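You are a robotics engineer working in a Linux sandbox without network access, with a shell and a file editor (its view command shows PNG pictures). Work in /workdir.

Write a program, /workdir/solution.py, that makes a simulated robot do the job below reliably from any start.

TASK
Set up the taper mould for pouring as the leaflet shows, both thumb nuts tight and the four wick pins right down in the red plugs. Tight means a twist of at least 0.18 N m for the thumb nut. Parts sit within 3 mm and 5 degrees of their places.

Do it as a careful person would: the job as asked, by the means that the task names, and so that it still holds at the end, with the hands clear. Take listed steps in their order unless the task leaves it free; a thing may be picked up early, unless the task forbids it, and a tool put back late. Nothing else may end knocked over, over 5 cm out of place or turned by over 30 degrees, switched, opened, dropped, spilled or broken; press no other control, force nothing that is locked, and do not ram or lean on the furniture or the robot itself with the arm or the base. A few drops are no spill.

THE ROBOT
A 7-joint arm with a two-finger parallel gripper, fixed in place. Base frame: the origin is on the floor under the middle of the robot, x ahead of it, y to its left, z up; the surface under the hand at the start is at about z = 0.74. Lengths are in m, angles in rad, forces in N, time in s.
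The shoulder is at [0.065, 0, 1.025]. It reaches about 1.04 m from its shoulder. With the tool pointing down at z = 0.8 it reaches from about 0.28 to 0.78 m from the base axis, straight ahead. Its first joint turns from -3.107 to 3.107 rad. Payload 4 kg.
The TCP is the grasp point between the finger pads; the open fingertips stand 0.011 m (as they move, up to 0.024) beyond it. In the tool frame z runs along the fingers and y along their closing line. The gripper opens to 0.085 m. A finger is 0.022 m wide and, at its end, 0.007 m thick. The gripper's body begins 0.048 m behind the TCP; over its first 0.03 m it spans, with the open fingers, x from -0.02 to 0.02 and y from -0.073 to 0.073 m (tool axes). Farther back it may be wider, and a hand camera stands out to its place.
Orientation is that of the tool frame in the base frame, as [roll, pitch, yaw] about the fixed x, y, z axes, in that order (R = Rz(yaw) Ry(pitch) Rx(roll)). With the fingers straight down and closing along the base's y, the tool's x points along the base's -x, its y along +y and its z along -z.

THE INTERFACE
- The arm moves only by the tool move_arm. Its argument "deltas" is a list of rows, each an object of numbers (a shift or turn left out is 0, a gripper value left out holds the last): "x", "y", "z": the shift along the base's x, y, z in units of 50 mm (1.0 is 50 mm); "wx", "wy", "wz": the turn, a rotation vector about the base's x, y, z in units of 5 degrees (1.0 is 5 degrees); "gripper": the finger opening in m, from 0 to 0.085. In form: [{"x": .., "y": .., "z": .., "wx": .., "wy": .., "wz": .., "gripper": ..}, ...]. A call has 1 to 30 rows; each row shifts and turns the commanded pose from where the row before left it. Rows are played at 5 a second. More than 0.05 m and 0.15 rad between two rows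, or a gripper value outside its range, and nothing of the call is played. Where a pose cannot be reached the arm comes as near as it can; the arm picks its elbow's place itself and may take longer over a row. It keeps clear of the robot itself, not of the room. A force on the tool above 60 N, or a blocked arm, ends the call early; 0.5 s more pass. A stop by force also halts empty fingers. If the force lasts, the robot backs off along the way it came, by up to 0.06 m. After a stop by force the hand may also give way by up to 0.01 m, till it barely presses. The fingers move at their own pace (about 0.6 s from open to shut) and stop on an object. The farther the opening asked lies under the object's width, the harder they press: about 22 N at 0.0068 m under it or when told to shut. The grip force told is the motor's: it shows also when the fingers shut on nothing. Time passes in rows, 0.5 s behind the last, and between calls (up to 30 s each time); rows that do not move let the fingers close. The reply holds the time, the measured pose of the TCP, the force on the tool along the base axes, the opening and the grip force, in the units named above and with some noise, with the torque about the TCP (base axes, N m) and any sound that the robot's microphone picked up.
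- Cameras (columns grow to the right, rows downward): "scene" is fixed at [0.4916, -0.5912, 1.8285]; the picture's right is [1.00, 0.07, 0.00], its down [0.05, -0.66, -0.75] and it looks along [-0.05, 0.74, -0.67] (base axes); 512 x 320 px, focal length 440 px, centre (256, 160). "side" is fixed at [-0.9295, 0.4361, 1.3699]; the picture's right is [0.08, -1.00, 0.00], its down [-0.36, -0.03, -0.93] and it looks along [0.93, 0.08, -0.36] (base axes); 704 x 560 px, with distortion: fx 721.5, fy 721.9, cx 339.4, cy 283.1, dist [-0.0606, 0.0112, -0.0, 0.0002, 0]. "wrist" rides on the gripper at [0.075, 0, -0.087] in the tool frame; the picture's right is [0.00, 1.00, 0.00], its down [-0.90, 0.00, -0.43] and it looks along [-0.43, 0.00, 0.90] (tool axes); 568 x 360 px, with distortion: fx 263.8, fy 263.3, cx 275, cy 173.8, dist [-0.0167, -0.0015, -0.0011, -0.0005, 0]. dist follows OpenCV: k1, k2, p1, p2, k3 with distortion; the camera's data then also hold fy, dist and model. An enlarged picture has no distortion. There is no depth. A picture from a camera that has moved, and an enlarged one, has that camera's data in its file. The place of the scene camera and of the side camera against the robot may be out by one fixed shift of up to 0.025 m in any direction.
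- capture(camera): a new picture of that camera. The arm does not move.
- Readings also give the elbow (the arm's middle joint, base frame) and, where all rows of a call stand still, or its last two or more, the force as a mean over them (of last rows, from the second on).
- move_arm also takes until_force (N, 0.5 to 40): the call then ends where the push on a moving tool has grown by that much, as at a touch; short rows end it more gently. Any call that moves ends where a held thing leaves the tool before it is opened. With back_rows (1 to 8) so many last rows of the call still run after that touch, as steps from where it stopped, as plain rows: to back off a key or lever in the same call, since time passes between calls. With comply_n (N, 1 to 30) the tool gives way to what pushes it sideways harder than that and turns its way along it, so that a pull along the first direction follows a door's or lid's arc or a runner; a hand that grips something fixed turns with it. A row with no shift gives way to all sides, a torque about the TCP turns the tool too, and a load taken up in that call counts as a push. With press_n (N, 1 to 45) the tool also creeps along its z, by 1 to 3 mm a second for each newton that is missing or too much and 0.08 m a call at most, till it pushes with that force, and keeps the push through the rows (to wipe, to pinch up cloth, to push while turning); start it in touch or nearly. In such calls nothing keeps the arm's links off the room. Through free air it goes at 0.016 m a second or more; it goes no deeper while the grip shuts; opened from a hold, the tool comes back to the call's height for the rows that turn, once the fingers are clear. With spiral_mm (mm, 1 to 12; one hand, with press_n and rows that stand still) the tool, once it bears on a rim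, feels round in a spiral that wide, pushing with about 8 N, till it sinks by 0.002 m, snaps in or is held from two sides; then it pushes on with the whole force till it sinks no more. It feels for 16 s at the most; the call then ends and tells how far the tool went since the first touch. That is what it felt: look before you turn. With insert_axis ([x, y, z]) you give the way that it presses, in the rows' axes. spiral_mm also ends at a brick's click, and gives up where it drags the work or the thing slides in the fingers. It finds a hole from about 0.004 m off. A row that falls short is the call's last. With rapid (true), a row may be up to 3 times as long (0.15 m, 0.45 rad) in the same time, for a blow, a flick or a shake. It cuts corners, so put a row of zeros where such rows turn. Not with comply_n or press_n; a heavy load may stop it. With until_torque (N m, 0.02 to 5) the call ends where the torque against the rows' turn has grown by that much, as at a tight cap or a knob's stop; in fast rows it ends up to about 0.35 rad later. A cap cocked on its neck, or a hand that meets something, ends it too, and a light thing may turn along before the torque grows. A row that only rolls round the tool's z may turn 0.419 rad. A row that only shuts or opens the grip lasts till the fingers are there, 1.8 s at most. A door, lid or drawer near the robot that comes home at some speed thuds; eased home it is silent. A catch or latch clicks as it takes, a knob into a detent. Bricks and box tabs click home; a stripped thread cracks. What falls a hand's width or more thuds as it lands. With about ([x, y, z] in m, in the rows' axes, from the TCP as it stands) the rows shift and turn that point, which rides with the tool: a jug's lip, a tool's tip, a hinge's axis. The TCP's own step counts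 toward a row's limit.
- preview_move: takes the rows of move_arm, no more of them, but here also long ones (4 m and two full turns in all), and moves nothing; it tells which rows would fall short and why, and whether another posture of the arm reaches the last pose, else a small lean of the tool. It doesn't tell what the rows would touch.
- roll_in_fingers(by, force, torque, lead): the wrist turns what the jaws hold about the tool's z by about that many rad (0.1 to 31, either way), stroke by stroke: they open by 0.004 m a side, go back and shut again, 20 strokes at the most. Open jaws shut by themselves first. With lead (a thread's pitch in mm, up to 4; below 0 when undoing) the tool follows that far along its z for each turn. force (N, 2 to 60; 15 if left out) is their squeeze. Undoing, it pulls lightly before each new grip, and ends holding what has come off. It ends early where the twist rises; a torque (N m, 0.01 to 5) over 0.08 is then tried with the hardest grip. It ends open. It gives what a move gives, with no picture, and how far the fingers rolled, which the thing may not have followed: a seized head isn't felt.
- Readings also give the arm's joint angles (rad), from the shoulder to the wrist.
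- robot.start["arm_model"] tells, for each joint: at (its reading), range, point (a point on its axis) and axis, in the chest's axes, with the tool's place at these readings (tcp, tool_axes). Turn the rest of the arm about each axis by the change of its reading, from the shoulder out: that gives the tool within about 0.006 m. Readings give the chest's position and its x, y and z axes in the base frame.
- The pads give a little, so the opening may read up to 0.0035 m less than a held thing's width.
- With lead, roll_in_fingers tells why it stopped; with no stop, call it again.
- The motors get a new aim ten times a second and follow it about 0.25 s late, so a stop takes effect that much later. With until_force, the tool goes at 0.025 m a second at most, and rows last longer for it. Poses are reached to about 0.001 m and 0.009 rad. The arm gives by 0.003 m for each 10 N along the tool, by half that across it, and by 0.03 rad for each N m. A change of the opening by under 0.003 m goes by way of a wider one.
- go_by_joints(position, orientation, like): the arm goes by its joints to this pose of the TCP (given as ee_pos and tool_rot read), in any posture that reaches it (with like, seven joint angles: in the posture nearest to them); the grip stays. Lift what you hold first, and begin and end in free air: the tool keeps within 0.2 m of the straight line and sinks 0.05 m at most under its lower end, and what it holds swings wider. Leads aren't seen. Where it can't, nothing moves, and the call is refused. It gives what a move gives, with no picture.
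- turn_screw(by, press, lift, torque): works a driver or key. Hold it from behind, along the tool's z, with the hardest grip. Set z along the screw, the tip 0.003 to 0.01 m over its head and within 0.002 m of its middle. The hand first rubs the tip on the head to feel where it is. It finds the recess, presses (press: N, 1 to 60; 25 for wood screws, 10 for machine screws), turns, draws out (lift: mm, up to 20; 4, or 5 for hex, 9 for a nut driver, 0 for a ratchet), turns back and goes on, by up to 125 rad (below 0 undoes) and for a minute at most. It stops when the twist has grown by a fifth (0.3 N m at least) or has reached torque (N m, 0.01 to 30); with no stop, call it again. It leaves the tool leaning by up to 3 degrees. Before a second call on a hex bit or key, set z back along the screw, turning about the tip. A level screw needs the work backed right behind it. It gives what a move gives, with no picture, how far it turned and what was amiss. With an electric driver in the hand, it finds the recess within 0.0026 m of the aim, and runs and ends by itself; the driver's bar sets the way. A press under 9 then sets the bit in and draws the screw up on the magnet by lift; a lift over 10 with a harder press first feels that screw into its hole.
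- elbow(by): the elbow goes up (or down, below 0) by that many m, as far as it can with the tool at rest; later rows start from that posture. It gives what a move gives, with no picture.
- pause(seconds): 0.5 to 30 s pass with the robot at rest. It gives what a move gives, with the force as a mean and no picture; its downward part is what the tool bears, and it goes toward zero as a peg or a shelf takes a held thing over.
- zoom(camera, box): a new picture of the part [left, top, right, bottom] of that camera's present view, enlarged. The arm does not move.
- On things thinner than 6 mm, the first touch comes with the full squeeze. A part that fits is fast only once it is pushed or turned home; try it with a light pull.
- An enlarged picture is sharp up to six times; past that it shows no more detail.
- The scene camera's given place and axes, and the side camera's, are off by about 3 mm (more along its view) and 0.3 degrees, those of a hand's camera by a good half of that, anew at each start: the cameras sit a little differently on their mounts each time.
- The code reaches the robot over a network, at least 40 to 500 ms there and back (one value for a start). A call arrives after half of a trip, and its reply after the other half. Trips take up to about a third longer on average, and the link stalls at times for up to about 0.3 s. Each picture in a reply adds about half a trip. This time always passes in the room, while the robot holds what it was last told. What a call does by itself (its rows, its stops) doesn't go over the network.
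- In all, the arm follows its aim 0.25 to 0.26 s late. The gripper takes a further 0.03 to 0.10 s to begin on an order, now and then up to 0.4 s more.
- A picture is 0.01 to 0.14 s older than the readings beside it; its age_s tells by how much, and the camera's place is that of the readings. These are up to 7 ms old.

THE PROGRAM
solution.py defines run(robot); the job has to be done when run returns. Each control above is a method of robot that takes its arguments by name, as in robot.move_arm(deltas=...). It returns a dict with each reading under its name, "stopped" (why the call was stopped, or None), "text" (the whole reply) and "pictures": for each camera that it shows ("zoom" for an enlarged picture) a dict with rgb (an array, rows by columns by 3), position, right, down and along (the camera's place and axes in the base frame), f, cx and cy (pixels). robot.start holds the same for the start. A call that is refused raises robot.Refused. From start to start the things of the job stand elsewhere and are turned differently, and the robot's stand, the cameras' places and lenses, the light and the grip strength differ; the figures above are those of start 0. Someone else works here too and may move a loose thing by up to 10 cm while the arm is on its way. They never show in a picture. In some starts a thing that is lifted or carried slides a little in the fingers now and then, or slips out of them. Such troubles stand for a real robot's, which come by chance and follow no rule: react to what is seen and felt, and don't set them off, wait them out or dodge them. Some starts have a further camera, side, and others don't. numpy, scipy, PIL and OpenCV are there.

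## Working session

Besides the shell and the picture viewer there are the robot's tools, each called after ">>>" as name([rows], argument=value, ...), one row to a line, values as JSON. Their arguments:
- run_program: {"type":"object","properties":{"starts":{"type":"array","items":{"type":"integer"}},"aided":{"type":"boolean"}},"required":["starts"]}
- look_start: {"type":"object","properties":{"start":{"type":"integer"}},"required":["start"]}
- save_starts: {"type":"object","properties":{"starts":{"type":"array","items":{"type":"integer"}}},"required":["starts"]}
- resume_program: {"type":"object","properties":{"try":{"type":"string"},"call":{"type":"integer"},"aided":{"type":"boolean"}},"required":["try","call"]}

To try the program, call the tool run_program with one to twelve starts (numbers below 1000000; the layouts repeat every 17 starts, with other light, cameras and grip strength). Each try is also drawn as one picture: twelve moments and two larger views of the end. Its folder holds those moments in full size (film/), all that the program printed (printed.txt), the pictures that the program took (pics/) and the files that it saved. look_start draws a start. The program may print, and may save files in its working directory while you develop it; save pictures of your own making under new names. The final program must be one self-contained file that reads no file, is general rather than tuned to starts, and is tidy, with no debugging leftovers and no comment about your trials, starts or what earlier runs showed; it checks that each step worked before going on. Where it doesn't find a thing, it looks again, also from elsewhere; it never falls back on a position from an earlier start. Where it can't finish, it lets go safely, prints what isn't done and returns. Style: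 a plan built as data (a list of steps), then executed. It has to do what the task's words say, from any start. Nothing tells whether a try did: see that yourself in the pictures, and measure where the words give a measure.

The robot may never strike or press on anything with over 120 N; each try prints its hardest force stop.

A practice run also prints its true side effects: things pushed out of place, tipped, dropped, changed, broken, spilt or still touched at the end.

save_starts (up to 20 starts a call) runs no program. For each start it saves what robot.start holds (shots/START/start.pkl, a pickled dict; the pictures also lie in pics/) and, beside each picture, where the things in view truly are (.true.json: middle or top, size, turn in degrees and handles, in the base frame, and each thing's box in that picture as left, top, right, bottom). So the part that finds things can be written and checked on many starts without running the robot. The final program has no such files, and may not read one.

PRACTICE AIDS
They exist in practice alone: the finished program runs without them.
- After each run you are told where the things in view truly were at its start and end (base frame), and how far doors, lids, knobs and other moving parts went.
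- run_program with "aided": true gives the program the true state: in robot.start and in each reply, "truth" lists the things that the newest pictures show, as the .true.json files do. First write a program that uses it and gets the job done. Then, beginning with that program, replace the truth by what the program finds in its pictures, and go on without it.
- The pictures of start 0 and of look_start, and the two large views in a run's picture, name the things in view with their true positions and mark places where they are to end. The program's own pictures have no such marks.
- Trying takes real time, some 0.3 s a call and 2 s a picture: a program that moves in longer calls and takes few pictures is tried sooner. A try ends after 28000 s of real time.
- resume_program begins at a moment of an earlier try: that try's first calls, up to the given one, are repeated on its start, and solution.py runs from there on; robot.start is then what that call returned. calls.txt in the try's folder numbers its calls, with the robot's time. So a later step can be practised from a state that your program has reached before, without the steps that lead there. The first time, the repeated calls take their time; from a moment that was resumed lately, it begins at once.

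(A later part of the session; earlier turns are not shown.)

```bash
cd /workdir && ls && ls src dev runs && cat src/a_geometry.py && cat src/b_parts.py
```

```text
dev
pics
runs
shots
solution.py
src
start0
dev:
collect1.py
lib0.py
mont.py
mount1.pkl
mount10.pkl
sol.py
util.py

runs:
002_start0
003_start0
004_start10
006_start10
007_start10
008_start10
009_start0
009_start1
009_start15
009_start19
009_start24
009_start28
009_start31
009_start5
010_start1
010_start10

src:
a_geometry.py
b_parts.py
c_vision.py
"""Sets up the taper mould: plugs, tubes, pouring head, pin guide, thumb nuts and wick pins.

The hand camera finds every part by fitting a model of its edges to pictures. Each part is looked at
before it is gripped and again in the fingers, is set in by feel, and is checked in its seat.
"""
import copy
import itertools
import math
from collections import namedtuple
from dataclasses import dataclass, field

import cv2
import numpy as np
from scipy import ndimage
from scipy.spatial.transform import Rotation

# ---------------------------------------------------------------------------------------------------
# Poses and solids (metres and radians; a pose is a 4 x 4 matrix)
# ---------------------------------------------------------------------------------------------------

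X, Y, Z = np.eye(3)
MM = 0.001
DEG = math.pi / 180
norm = np.linalg.norm


def turn(vector):
    return Rotation.from_rotvec(vector).as_matrix()


def turn_between(start, end):
    """The rotation vector, in outer axes, that leads from one pose's orientation to another's."""
    return Rotation.from_matrix(end[:3, :3] @ start[:3, :3].T).as_rotvec()


def unit(vectors):
    return vectors / np.maximum(norm(vectors, axis=-1, keepdims=True), 1e-12)


def swing(start, end):
    """The least rotation vector that takes one direction into another."""
    axis = np.cross(start, end)
    return (unit(axis) if norm(axis) > 1e-9 else X) * math.atan2(norm(axis), start @ end)


def wrap(angle):
    return (angle + math.pi) % (2 * math.pi) - math.pi


def pose(position=(0, 0, 0), rotation=np.eye(3)):
    result = np.eye(4)
    result[:3, :3], result[:3, 3] = rotation, position
    return result


def inverse(frame):
    return pose(-frame[:3, :3].T @ frame[:3, 3], frame[:3, :3].T)


def carry(frame, points):
    return np.asarray(points, float) @ frame[:3, :3].T + frame[:3, 3]


def shifted(frame, shift):
    return pose(frame[:3, 3] + shift, frame[:3, :3])


def turned(frame, vector, pivot):
    rotation = turn(vector)
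    return pose(pivot + rotation @ (frame[:3, 3] - pivot), rotation @ frame[:3, :3])


def lean(frame):
    """The angle between a pose's z axis and the vertical."""
    return math.acos(np.clip(frame[2, 2], -1, 1))


def circle(count):
    angles = np.arange(count) * 2 * math.pi / count
    return np.stack([np.cos(angles), np.sin(angles), 0 * angles], 1)


def spaced(start, end, step):
    return np.linspace(start, end, max(2, math.ceil(norm(np.subtract(end, start)) / step) + 1))


Solid = namedtuple("Solid", "round centre half")


def block(xs, ys, zs):
    """A box from its spans in mm; a single number stands for a span to both sides."""
    spans = np.array([(-s, s) if np.isscalar(s) else sorted(s) for s in (xs, ys, zs)]) * MM
    return Solid(False, spans.mean(1), (spans[:, 1] - spans[:, 0]) / 2)


def drum(radius, zs, x=0):
    """A cylinder along z, in mm."""
    return block((x - radius, x + radius), radius, zs)._replace(round=True)


def distance(solids, points):
    """Signed distance from each point to the nearest solid."""
    nearest = np.full(points.shape[:-1], np.inf)
    for solid in solids:
        offset = points - solid.centre
        over = np.abs(offset) - solid.half
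        if solid.round:
            over = np.stack([np.hypot(offset[..., 0], offset[..., 1]) - solid.half[0], over[..., 2]], -1)
        nearest = np.minimum(nearest, norm(np.maximum(over, 0), axis=-1) + np.minimum(over.max(-1), 0))
    return nearest


def first_hit(solids, eye, points):
    """Where the sight line to each point first meets a solid: 1 at the point, infinite if never."""
    rays = points - eye
    rays = np.where(np.abs(rays) < 1e-12, 1e-12, rays)
    first = np.full(points.shape[:-1], np.inf)
    for solid in solids:
        start = eye - solid.centre
        low, high = (-solid.half - start) / rays, (solid.half - start) / rays
        enter, leave = np.minimum(low, high).max(-1), np.maximum(low, high).min(-1)
        if solid.round:
            a, b = (rays[..., :2] ** 2).sum(-1), rays[..., :2] @ start[:2]
            square = b * b - a * (start[:2] @ start[:2] - solid.half[0] ** 2)
            root = np.sqrt(np.maximum(square, 0))
            enter = np.maximum(enter, (-b - root) / a)
            leave = np.where(square > 0, np.minimum(leave, (root - b) / a), -np.inf)
        first = np.where((enter < leave) & (enter > 0), np.minimum(first, enter), first)
    return first


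def skin(solids, step):
    """Points spread over the surfaces of solids."""
    points = []
    for solid in solids:
        if solid.round:
            radius, height = solid.half[0], solid.half[2]
            rim = circle(max(4, math.ceil(2 * math.pi * radius / step))) * radius
            local = [rim + z * Z for z in spaced(-height, height, step)]
            local = np.vstack(local + [rim / 2 + height * Z, rim / 2 - height * Z])
        else:
            local = np.stack(np.meshgrid(*[spaced(-h, h, step) for h in solid.half]), -1).reshape(-1, 3)
            local = local[(np.abs(local) > solid.half - 1e-9).any(1)]
        points.append(local + solid.centre)
    return np.vstack(points)


Ring = namedtuple("Ring", "x z radius tone sign facing", defaults=(1, 1))
@dataclass(eq=False)
class Kind:
    name: str
    solids: list
    outlines: list
    rings: list
    step: float
    contrast: float = 0.15
    def __post_init__(self):
        self.skin = skin(self.solids, 6 * MM)
        self.corners = skin(self.solids, 30 * MM)
        self.middle = self.solids[0].centre
SLAB=[block(135,40,(0,18))]
BASE=Kind("base",SLAB,[(SLAB,"blue")],[],4*MM)
```

```bash
cd /workdir && cat src/c_vision.py && cat dev/util.py && cat dev/collect1.py
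```

```text
# ---------------------------------------------------------------------------------------------------
# Pictures and the fitting of edge models
# ---------------------------------------------------------------------------------------------------

# Each tone weighs the logarithms of red, green and blue so that one material stands out from wood.
TONES = {
    "red": (1.4, -1.4, 0), "green": (-1, 1, 0), "blue": (-0.7, 0, 0.7), "gold": (-0.8, 2.2, -1.4),
    "pale": (-0.3, 0, 1.3), "grey": (-1.3, 0, 1.6), "dark": (-0.8, 0, 0), "light": (0.4, 0.5, 0.4),
}
WOOD = np.array([180.0, 123.0, 81.0])


class View:
    """An undistorted picture, balanced on the bench's wood, with its camera's pose."""

    def __init__(self, picture, wood=WOOD):
        axes = np.column_stack([picture["right"], picture["down"], picture["along"]])
        self.camera = pose(picture["position"], Rotation.from_matrix(axes).as_matrix())
        self.focal, self.centre = picture["f"], np.array([picture["cx"], picture["cy"]]) - 0.5
        self.rgb = (picture["rgb"] * (WOOD / wood)).astype(np.float32)
        self.size = np.array(self.rgb.shape[1::-1])
        self.log = np.log(cv2.GaussianBlur(self.rgb, (0, 0), 0.7) + 4)
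        self.screens = []

    @property
    def eye(self):
        return self.camera[:3, 3]

    def seen_from(self, frame):
        """The same picture with its camera and screens given in another frame."""
        view = copy.copy(self)
        view.camera = inverse(frame) @ self.camera
        view.screens = [(inverse(frame) @ place, solids) for place, solids in self.screens]
        return view

    def project(self, points):
        local = carry(inverse(self.camera), points)
        return self.centre + self.focal * local[..., :2] / np.maximum(local[..., 2:], 1e-3)

    def on_level(self, pixels, height):
        """The points at a height that show at these pixels."""
        flat = (np.asarray(pixels, float) - self.centre) / self.focal
        rays = np.concatenate([flat, np.ones_like(flat[..., :1])], -1) @ self.camera[:3, :3].T
        return self.eye + rays * (height - self.eye[2]) / np.minimum(rays[..., 2:], -1e-3)

    def shows(self, points, border=3):
        """Which points are in the picture and not behind a screen, such as a finger."""
        pixels = self.project(points)
        shown = ((pixels >= border) & (pixels < self.size - 1 - border)).all(-1)
        for place, solids in self.screens:
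            back = inverse(place)
            shown[shown] = first_hit(solids, carry(back, self.eye), carry(back, points[shown])) > 0.995
        return shown

    def pixel_size(self, point):
        return abs(carry(inverse(self.camera), point)[2]) / self.focal


def sample(image, pixels):
    pixels = pixels.astype(np.float32)
    return cv2.remap(image, pixels[..., 0], pixels[..., 1], cv2.INTER_LINEAR, borderMode=cv2.BORDER_REPLICATE)


def outline(solids, eye, step):
    """Points on the silhouette of solids, with the edge's direction and the way outward at each."""
    points, along = [], []
    for solid in solids:
        if solid.round:
            radius, height = solid.half[0], solid.half[2]
            rim = circle(max(8, math.ceil(2 * math.pi * radius / step)))
            points += [solid.centre + rim * radius + side * height * Z for side in (-1, 1)]
            along += [np.cross(Z, rim)] * 2
            toward = (eye - solid.centre) * (X + Y)
            angle = math.acos(min(1, radius / max(norm(toward), 1e-9)))
            lines = [(turn(side * angle * Z) @ unit(toward) * radius, height * Z) for side in (-1, 1)]
        else:
            lines = [(np.roll([0, a, b], k) * solid.half, np.eye(3)[k] * solid.half)
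                     for k in range(3) for a in (-1, 1) for b in (-1, 1)]
        for middle, reach in lines:
            points.append(solid.centre + spaced(middle - reach, middle + reach, step)[1:-1])
            along.append(np.tile(unit(reach), (len(points[-1]), 1)))
    points, along = np.vstack(points), np.vstack(along)
    aside = unit(np.cross(along, points - eye))
    left, right = (np.isfinite(first_hit(solids, eye, points + side * 0.2 * MM * aside)) for side in (1, -1))
    edge = left != right
    return points[edge], along[edge], np.where(left[:, None], -aside, aside)[edge]


def model_edges(kind, eye):
    """A part's visible edges: points, directions, ways outward, and the tone that is higher inside."""
    edges = []
    for solids, tone in kind.outlines:
        points, along, outward = outline(solids, eye, kind.step)
        edges.append((points, along, outward, np.tile(TONES[tone], (len(points), 1))))
    for ring in kind.rings:
        if (eye[2] - ring.z * MM) * ring.facing > 0.15 * norm(eye):
            rim = circle(max(10, math.ceil(2 * math.pi * ring.radius * MM / kind.step)))
            points = (rim * ring.radius + ring.x * X + ring.z * Z) * MM
            edges.append((points, np.cross(Z, rim), rim, np.tile(TONES[ring.tone], (len(rim), 1)) * ring.sign))
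    edges = [np.vstack(column) for column in zip(*edges)]
    free = first_hit(kind.solids, eye, edges[0]) > 1 - 1.5 * MM / norm(eye)
    return [column[free] for column in edges]


Match = namedtuple("Match", "points pixels normals offsets expected")


def match_edges(kind, place, view, reach):
    """Looks across each model edge, up to `reach` pixels away, for the edge in the picture."""
    points, along, outward, tones = model_edges(kind, carry(inverse(place), view.eye))
    shown = view.shows(carry(place, points)) & view.shows(carry(place, points + 0.7 * MM * outward))
    points, along, outward, tones = points[shown], along[shown], outward[shown], tones[shown]
    if len(points) == 0:
        return Match(points, np.zeros((0, 2)), np.zeros((0, 2)), np.zeros(0), 0)
    pixels = view.project(carry(place, points))
    tangents = unit(view.project(carry(place, points + 0.1 * MM * along)) - pixels)
    normals = tangents[:, ::-1] * (1, -1)
    normals *= np.sign(((view.project(carry(place, points + 0.1 * MM * outward)) - pixels) * normals).sum(1))[:, None]

    def across(image, steps):
        line = pixels[:, None] + steps[..., None] * normals[:, None]
        return sum(sample(image, line + side * tangents[:, None]) for side in (-1.5, 0, 1.5)) / 3

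    steps = np.arange(-math.ceil(reach) - 1.5, math.ceil(reach) + 2)
    profile = (across(view.log, steps[None]) * tones[:, None]).sum(-1)
    drop, steps = profile[:, :-3] - profile[:, 3:], steps[:-3] + 1.5
    peaks = (drop >= ndimage.maximum_filter1d(drop, 3, axis=1)) * np.minimum(drop, 0.7)
    best = (peaks * (1 - 0.4 * (steps / steps[-1]) ** 2)).argmax(1)
    found = (peaks[np.arange(len(best)), best] > kind.contrast) & (np.abs(steps[best]) < steps[-1])

    # The share of the inner colour in the pixels across an edge places it to a fraction of a pixel.
    offsets, half = steps[best], min(2.5, max(1.5, 1.5 * MM / view.pixel_size(place[:3, 3])))
    for _ in range(2):
        colours = across(view.rgb, offsets[:, None] + np.linspace(-half, half, 9))
        span = colours[:, :1] - colours[:, -1:]
        share = ((colours - colours[:, -1:]) * span).sum(-1) / ((span ** 2).sum(-1) + 1e-6)
        offsets = offsets + (np.clip(share, 0, 1).sum(1) - 4.5) * half / 4
    targets = pixels + offsets[:, None] * normals
    return Match(points[found], targets[found], normals[found], offsets[found], len(points))


def misfit(match, place, view):
    return ((view.project(carry(place, match.points)) - match.pixels) * match.normals).sum(1)


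def solve(residual, start, scale):
    """Robust Gauss-Newton steps for unknowns that each have a standard normal prior."""
    x, basis = start.copy(), np.eye(len(start))
    for _ in range(3):
        errors = residual(x)
        slopes = np.stack([(residual(x + 1e-3 * e) - errors) / 1e-3 for e in basis], 1)
        weighted = slopes.T / (1 + (errors / scale) ** 2) ** 2 / max(1.5, scale) ** 2
        x -= np.linalg.solve(weighted @ slopes + basis, weighted @ errors + x)
    return x


def agreement(kind, place, views):
    """The share of a part's expected edges that the pictures show where they should be."""
    good = expected = 0
    for view in views:
        slack = max(1.0, 0.3 * MM / view.pixel_size(place[:3, 3]))
        match = match_edges(kind, place, view, slack + 1)
        good, expected = good + (np.abs(match.offsets) < slack).sum(), expected + match.expected
    return good / max(expected, 25)


def fit(kind, guess, views, spread, reach):
    """Refines a pose on pictures; returns it with its agreement.

    `spread` says how far the guess may be off, as shifts along and turns about the three axes;
    `reach` is how far from the guess edges are looked for.
    """
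    pivot = carry(guess, kind.middle)
    views = [view for view in views if view.shows(carry(guess, kind.corners), -20).any()]
    if not views:
        return guess, 0.0

    def placed(x):
        return shifted(turned(guess, x[3:] * spread[3:], pivot), x[:3] * spread[:3])

    x, pixels = np.zeros(6), max(3.0, reach / min(view.pixel_size(pivot) for view in views))
    for window in np.geomspace(pixels, 2.5, max(3, round(2 * math.log2(pixels / 2.5)) + 2)):
        matches = [match_edges(kind, placed(x), view, window) for view in views]
        if sum(len(match.points) for match in matches) < 8:
            return guess, 0.0
        x = solve(lambda y: np.concatenate([misfit(m, placed(y), v) for m, v in zip(matches, views)]),
                  x, 0.5 * window)
    return placed(x), agreement(kind, placed(x), views)


def calibrate(kind, guess, views):
    """Finds how the camera sits on its mount, and a flat part's pose, from views on all sides of it."""
    spread = np.array([3 * MM] * 3 + [0.4 * DEG] * 3 + [10 * MM] * 3 + [2 * DEG])

    def unpack(x):
        x = x * spread
        return pose(x[:3], turn(x[3:6])), shifted(turned(guess, x[9] * Z, guess[:3, 3]), x[6:9])

    def corrected(mount):
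        copies = [copy.copy(view) for view in views]
        for view in copies:
            view.camera = view.camera @ mount
        return copies

    def residual(x):
        mount, place = unpack(x)
        return 3 * np.concatenate([misfit(m, place, v) for m, v in zip(matches, corrected(mount))])

    x = np.zeros(10)
    for window in (12, 8, 5, 3, 2, 2):
        mount, place = unpack(x)
        matches = [match_edges(kind, place, view, window) for view in corrected(mount)]
        x = solve(residual, x, 1.2 * window)
    mount, place = unpack(x)
    return mount, place, agreement(kind, place, corrected(mount))


import sys, glob, pickle, json, importlib, os
import numpy as np, cv2
np.set_printoptions(precision=2,suppress=True,sign=' ',floatmode='fixed',linewidth=170)
def load_src():
    src=''.join(open(f).read() for f in sorted(glob.glob('/workdir/src/*.py')))
    open('/workdir/dev/sol.py','w').write(src)
    sys.path.insert(0,'/workdir/dev')
    import sol
    return sol
def pic(path):
    c=json.load(open(path[:-4]+'.json')); c['rgb']=cv2.imread(path)[...,::-1].copy(); return c
def draw(S,kind,place,view,im=None,col=(0,255,0),scale=1,reach=3):
    if im is None: im=cv2.resize(np.clip(view.rgb[...,::-1],0,255).astype('u1'),None,fx=scale,fy=scale,interpolation=cv2.INTER_CUBIC)
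    P=S.model_edges(kind,S.carry(S.inverse(place),view.eye))[0]; W=S.carry(place,P); W=W[view.shows(W)]
    for u in view.project(W): cv2.circle(im,tuple(int(round(k)) for k in ((u+.5)*scale-.5)*16),16,(255,0,255),-1,cv2.LINE_AA,4)
    m=S.match_edges(kind,place,view,reach)
    for u in m.pixels: cv2.circle(im,tuple(int(round(k)) for k in ((u+.5)*scale-.5)*16),16,col,-1,cv2.LINE_AA,4)
    return im
def grid(ims,cols):
    H=max(i.shape[0] for i in ims); W=max(i.shape[1] for i in ims); rows=(len(ims)+cols-1)//cols
    M=np.zeros((rows*H,cols*W,3),np.uint8)
    for k,i in enumerate(ims): M[k//cols*H:k//cols*H+i.shape[0],k%cols*W:k%cols*W+i.shape[1]]=i
    return M
import math, pickle
import numpy as np
from scipy.spatial.transform import Rotation as Rot
def rz(a): return Rot.from_rotvec([0,0,a]).as_matrix()
def ry(a): return Rot.from_rotvec([0,a,0]).as_matrix()
def down(yaw,pitch=0.): return rz(yaw)@ry(-pitch)@np.diag([-1.,1,-1])
S=np.array([0.06,0,1.025]); L1,L2,L3=0.4208,0.3143,0.3095
CAM=np.array([0.075,0,-0.087])
def joints(p,R):
    d=p-L3*R[:,2]-S; D=np.linalg.norm(d)
    j1=math.atan2(d[1],d[0]); j4=math.pi-math.acos(max(-1,(L1**2+L2**2-D*D)/(2*L1*L2)))
    j2=math.atan2(math.hypot(d[0],d[1]),d[2])-math.acos(min(1,(L1**2+D*D-L2**2)/(2*L1*D)))
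    M=(rz(j1)@ry(j2+j4)).T@R@rz(math.pi)
    a,b,c=Rot.from_matrix(M).as_euler('ZYZ')
    return [j1,j2,0,j4,-a,b,-c]
def run(robot):
    p=np.array(robot.start['ee_pos']); R=Rot.from_euler('xyz',robot.start['tool_rot']).as_matrix()
    log=[]
    def go(p1,R1):
        nonlocal p,R
        d=p1-p; w=Rot.from_matrix(R1@R.T).as_rotvec()
        n=max(1,math.ceil(max(np.linalg.norm(d)/0.045,np.linalg.norm(w)/0.14)))
        d=d/n/.05; w=np.degrees(w)/n/5
        r=robot.move_arm(deltas=[dict(x=d[0],y=d[1],z=d[2],wx=w[0],wy=w[1],wz=w[2])]*n+[{}])
        p,R=p1,R1
        return r
    def station(b):
        R=down(b+math.pi/2,-0.21); c=np.array([S[0]+0.5*math.cos(b),0.5*math.sin(b),1.24])
        return c-R@CAM,R
    go(np.array([p[0],p[1],1.14]),R)
    T=robot.start['truth']; b=[t for t in T if t['name']=='pin guide'][0]
    b0=math.radians(-40 if abs(b['yaw']+90)<15 else -5)
    p,R=station(b0)
    r=robot.go_by_joints(position=list(p),orientation=list(Rot.from_matrix(R).as_euler('xyz')),like=joints(p,R))
    for k in range(7):
        r=go(*station(b0+math.radians(19*k)))
        z=robot.zoom(camera='wrist',box=[140,0,495,225])
        log.append(('survey',r,z))
    B=[t for t in T if t['name']=='mould base'][0]; c=np.array(B['centre']); c[2]=0.754
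    bb=math.atan2(c[1],c[0]-S[0])
    for rel,pitch,dist in ((-1.9,-0.21,0.36),(-0.7,0.1,0.4),(0.7,-0.45,0.38),(2.0,0.0,0.36)):
        R1=down(bb+math.pi+rel,pitch); v=R1@np.array([-math.sin(0.21),0,math.cos(0.21)])
        r=go(c-v*dist-R1@CAM,R1)
        z=robot.zoom(camera='wrist',box=[98,0,453,225])
        log.append(('base',r,z))
    pickle.dump((robot.start,log),open('log.pkl','wb'))
```

```bash
cd /workdir && ls runs/004_start10 runs/004_start10/pics pics start0/pics && cat shots/10/pics/*wrist*.true.json | head -80; nproc; free -g
```

```text
pics:

runs/004_start10:
calls.txt
film
film.png
pics
printed.txt
solution.py

runs/004_start10/pics:
000_scene.json
000_scene.png
000_side.json
000_side.png
000_wrist.json
000_wrist.png
003_zoom.json
003_zoom.png
006_zoom.json
006_zoom.png
008_zoom.json
008_zoom.png
011_zoom.json
011_zoom.png
013_zoom.json
013_zoom.png
016_zoom.json
016_zoom.png
018_zoom.json
018_zoom.png
021_zoom.json
021_zoom.png
025_zoom.json
025_zoom.png
029_zoom.json
029_zoom.png
031_zoom.json
031_zoom.png
034_zoom.json
034_zoom.png
036_zoom.json
036_zoom.png
039_zoom.json
039_zoom.png
041_zoom.json
041_zoom.png
043_zoom.json
043_zoom.png
046_zoom.json
046_zoom.png
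050_zoom.json
050_zoom.png
052_zoom.json
052_zoom.png
055_zoom.json
055_zoom.png
057_zoom.json
057_zoom.png
060_zoom.json
060_zoom.png
062_zoom.json
062_zoom.png

start0/pics:
000_scene.json
000_scene.png
000_side.json
000_side.png
000_wrist.json
000_wrist.png
{"time_s": 0.0, "things": [{"name": "mould base", "centre": [0.45, -0.158, 0.817], "size": [0.27, 0.08, 0.154], "yaw": -178.0, "tilt": 0, "foot_top_z": [0.74, 0.894], "box": [313, -20, 390, 214]}, {"name": "tip plug", "centre": [0.473, 0.348, 0.752], "size": [0.029, 0.029, 0.024], "yaw": 154.0, "tilt": 0, "foot_top_z": [0.74, 0.764]}, {"name": "tip plug", "centre": [0.495, 0.283, 0.752], "size": [0.029, 0.029, 0.024], "yaw": -8.0, "tilt": 0, "foot_top_z": [0.74, 0.764]}, {"name": "tip plug", "centre": [0.427, 0.157, 0.752], "size": [0.029, 0.029, 0.024], "yaw": -81.0, "tilt": 0, "foot_top_z": [0.74, 0.764], "box": [557, 56, 577, 79]}, {"name": "tip plug", "centre": [0.438, 0.033, 0.752], "size": [0.029, 0.029, 0.024], "yaw": -155.0, "tilt": 0, "foot_top_z": [0.74, 0.764], "box": [470, 63, 499, 87]}, {"name": "mould tube", "centre": [0.53, 0.033, 0.785], "size": [0.026, 0.026, 0.09], "yaw": -40.0, "tilt": 0, "foot_top_z": [0.74, 0.83], "box": [452, 130, 516, 169]}, {"name": "mould tube", "centre": [0.349, -0.017, 0.785], "size": [0.026, 0.026, 0.09], "yaw": 69.0, "tilt": 0, "foot_top_z": [0.74, 0.83], "box": [452, -18, 535, 14]}, {"name": "mould tube", "centre": [0.623, 0.005, 0.785], "size": [0.026, 0.026, 0.09], "yaw": -101.0, "tilt": 0, "foot_top_z": [0.74, 0.83], "box": [421, 183, 471, 229]}, {"name": "mould tube", "centre": [0.709, 0.225, 0.785], "size": [0.026, 0.026, 0.09], "yaw": -4.0, "tilt": 0, "foot_top_z": [0.74, 0.83], "box": [524, 223, 577, 272]}, {"name": "pouring head", "centre": [0.627, 0.242, 0.752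], "size": [0.264, 0.048, 0.024], "yaw": -92.0, "tilt": 0, "foot_top_z": [0.74, 0.764], "box": [483, 177, 577, 211]}, {"name": "pin guide", "centre": [0.651, -0.39, 0.756], "size": [0.264, 0.02, 0.008], "yaw": -92.0, "tilt": 0, "foot_top_z": [0.752, 0.76], "box": [114, 201, 273, 218]}, {"name": "wick pin", "centre": [0.539, -0.279, 0.812], "size": [0.013, 0.013, 0.131], "yaw": -83.0, "tilt": 1, "foot_top_z": [0.746, 0.878], "box": [247, 150, 259, 190]}, {"name": "wick pin", "centre": [0.545, -0.329, 0.812], "size": [0.013, 0.013, 0.131], "yaw": -83.0, "tilt": 1, "foot_top_z": [0.746, 0.878], "box": [202, 155, 225, 196]}, {"name": "wick pin", "centre": [0.549, -0.377, 0.812], "size": [0.013, 0.013, 0.131], "yaw": -83.0, "tilt": 1, "foot_top_z": [0.746, 0.878], "box": [159, 158, 191, 196]}, {"name": "wick pin", "centre": [0.554, -0.427, 0.812], "size": [0.013, 0.013, 0.131], "yaw": -83.0, "tilt": 1, "foot_top_z": [0.746, 0.878], "box": [116, 162, 157, 201]}, {"name": "thumb nut", "centre": [0.428, -0.293, 0.747], "size": [0.026, 0.026, 0.014], "yaw": -75.0, "tilt": 0, "foot_top_z": [0.74, 0.754], "box": [237, 56, 257, 78]}]}2
               total        used        free      shared  buff/cache   available
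Mem:               3           0           3           0           0           3
Swap:              0           0           0
```

View /workdir/start0/pics/000_scene.png

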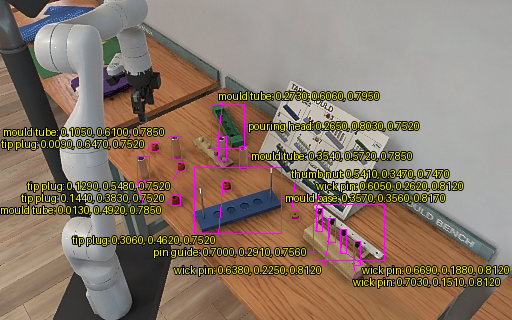

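```bash
cd /workdir && cat dev/mont.py && python3 dev/mont.py /tmp/m1.png 3 1.0 $(ls runs/004_start10/pics/*zoom.png | head -12) && python3 dev/mont.py /tmp/m2.png 3 1.0 $(ls runs/004_start10/pics/*zoom.png | tail -11) && ls -la /tmp/m1.png /tmp/m2.png; cat runs/004_start10/solution.py
```

```text
import sys, cv2, numpy as np, os
# mont.py out cols scale files...
out=sys.argv[1]; cols=int(sys.argv[2]); sc=float(sys.argv[3]); fs=sys.argv[4:]
ims=[]
for f in fs:
    im=cv2.imread(f); im=cv2.resize(im,None,fx=sc,fy=sc,interpolation=cv2.INTER_AREA if sc<1 else cv2.INTER_CUBIC)
    cv2.putText(im,os.path.basename(f)[:-4],(3,14),0,0.45,(0,255,255),1); ims.append(im)
H=max(i.shape[0] for i in ims); W=max(i.shape[1] for i in ims)
rows=(len(ims)+cols-1)//cols
M=np.zeros((rows*H,cols*W,3),np.uint8)
for k,i in enumerate(ims):
    M[k//cols*H:k//cols*H+i.shape[0],k%cols*W:k%cols*W+i.shape[1]]=i
cv2.imwrite(out,M)
-rw-r--r-- 1 agent agent 2612548 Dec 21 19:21 /tmp/m1.png
-rw-r--r-- 1 agent agent 2758208 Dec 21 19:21 /tmp/m2.png
import numpy as np, cv2, math
from scipy.spatial.transform import Rotation as Rot
CAM_T=np.array([0.075,0,-0.087])
def down(yaw, pitch=0.0):
    """yaw: heading of the camera's view; pitch>0 tips fingers forward"""
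    return Rot.from_euler('z',yaw).as_matrix()@Rot.from_euler('y',-pitch).as_matrix()@np.diag([-1.,1,-1])
class Arm:
    def __init__(s,robot):
        s.r=robot; s.take(robot.start); s.g=0.085
    def take(s,r):
        s.last=r
        if 'ee_pos' in r:
            s.p=np.array(r['ee_pos']); s.R=Rot.from_euler('xyz',r['tool_rot']).as_matrix()
        return r
    def rows(s,p,R,step=0.04,ang=0.14,p0=None,R0=None):
        p0=s.p if p0 is None else p0; R0=s.R if R0 is None else R0
        d=np.array(p)-p0; w=Rot.from_matrix(R@R0.T).as_rotvec()
        n=max(1,int(math.ceil(max(np.linalg.norm(d)/step,np.linalg.norm(w)/ang))))
        d=d/n/0.05; w=np.degrees(w)/n/5
        return [dict(x=d[0],y=d[1],z=d[2],wx=w[0],wy=w[1],wz=w[2]) for i in range(n)]
    def go(s,p,R=None,step=0.04,**k):
        rows=s.rows(p,s.R if R is None else R,step)
        for i in range(0,len(rows),30):
            r=s.take(s.r.move_arm(deltas=rows[i:i+30],**k))
        return r
    def grip(s,w):
        return s.take(s.r.move_arm(deltas=[dict(gripper=w)]))
    def cam_to(s,target,dist,yaw,pitch=0.0):
        R=down(yaw,pitch); along=R@np.array([-0.43,0,0.903])
        c=np.array(target)-along*dist
        return s.go(c-R@CAM_T,R)
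def proj(p,X):
    d=np.array(X)-p['position']; z=d@p['along']
    return np.array([p['cx']+p['f']*(d@p['right'])/z,p['cy']+p['f']*(d@p['down'])/z])
def zoom_at(robot,a,X,half):
    R=a.R; cam=dict(position=a.p+R@CAM_T,right=R@[0,1,0],down=R@[-0.903,0,-0.43],along=R@[-0.43,0,0.903],f=263.8,cx=275,cy=173.8)
    u=proj(cam,X); h=half*263.8/np.linalg.norm(np.array(X)-cam['position'])
    w=h*568/360
    return robot.zoom(camera='wrist',box=[int(max(0,u[0]-w)),int(max(0,u[1]-h)),int(min(568,u[0]+w)),int(min(360,u[1]+h))])
def run(robot):
    a=Arm(robot)
    T={}
    for t in robot.start['truth']: print(t)
    def look(X,dist,yaw,pitch,half,up=0.0):
        R=down(np.radians(yaw),np.radians(pitch)); along=R@np.array([-0.43,0,0.903]); dn=R@np.array([-0.903,0,-0.43])
        c=np.array(X)-along*dist+dn*up*dist
        r=a.go(c-R@CAM_T,R)
        print(X,r['ee_pos'],r['joint angles'],r['stopped'])
        zoom_at(robot,a,X,half)
    a.go(a.p,down(np.radians(90)))
    # start 10
    look([0.45,-0.158,0.76],0.36,90,-15,0.1)
    look([0.45,-0.158,0.80],0.36,90,35,0.1)
    for x in (0.332,0.568):
        look([x,-0.16,0.88],0.22,90,35,0.022)
    look([0.425,-0.16,0.75],0.28,90,10,0.025)
    look([0.425,-0.16,0.75],0.28,90,-25,0.025)
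    look([0.428,-0.293,0.75],0.25,90,-25,0.022)
    look([0.428,-0.293,0.75],0.27,90,30,0.022)
    a.go(a.p+[0,0,0.2])
    look([0.427,0.157,0.75],0.27,90,-25,0.022)
    a.go(a.p+[0,0,0.1])
    look([0.438,0.033,0.75],0.36,90,20,0.022)
    look([0.53,0.033,0.83],0.25,90,-25,0.022)
    look([0.53,0.033,0.785],0.33,100,25,0.055)
    look([0.627,0.242,0.76],0.3,150,-20,0.1)
    look([0.627,0.242,0.76],0.3,100,15,0.06)
    look([0.627,0.242,0.76],0.25,100,-20,0.035)
    look([0.624,0.13,0.76],0.25,100,-20,0.035)
    look([0.54,0.2,0.76],0.33,100,10,0.06)
    a.go([0.5,-0.3,1.05],down(np.radians(90)))
    look([0.6,-0.37,0.76],0.36,90,-15,0.15)
    look([0.546,-0.35,0.83],0.33,45,25,0.08)
    look([0.546,-0.329,0.86],0.22,45,25,0.025)
    look([0.546,-0.329,0.78],0.3,45,25,0.025)
    look([0.652,-0.30,0.76],0.28,90,-20,0.04)
    look([0.652,-0.47,0.76],0.3,90,10,0.04)
```

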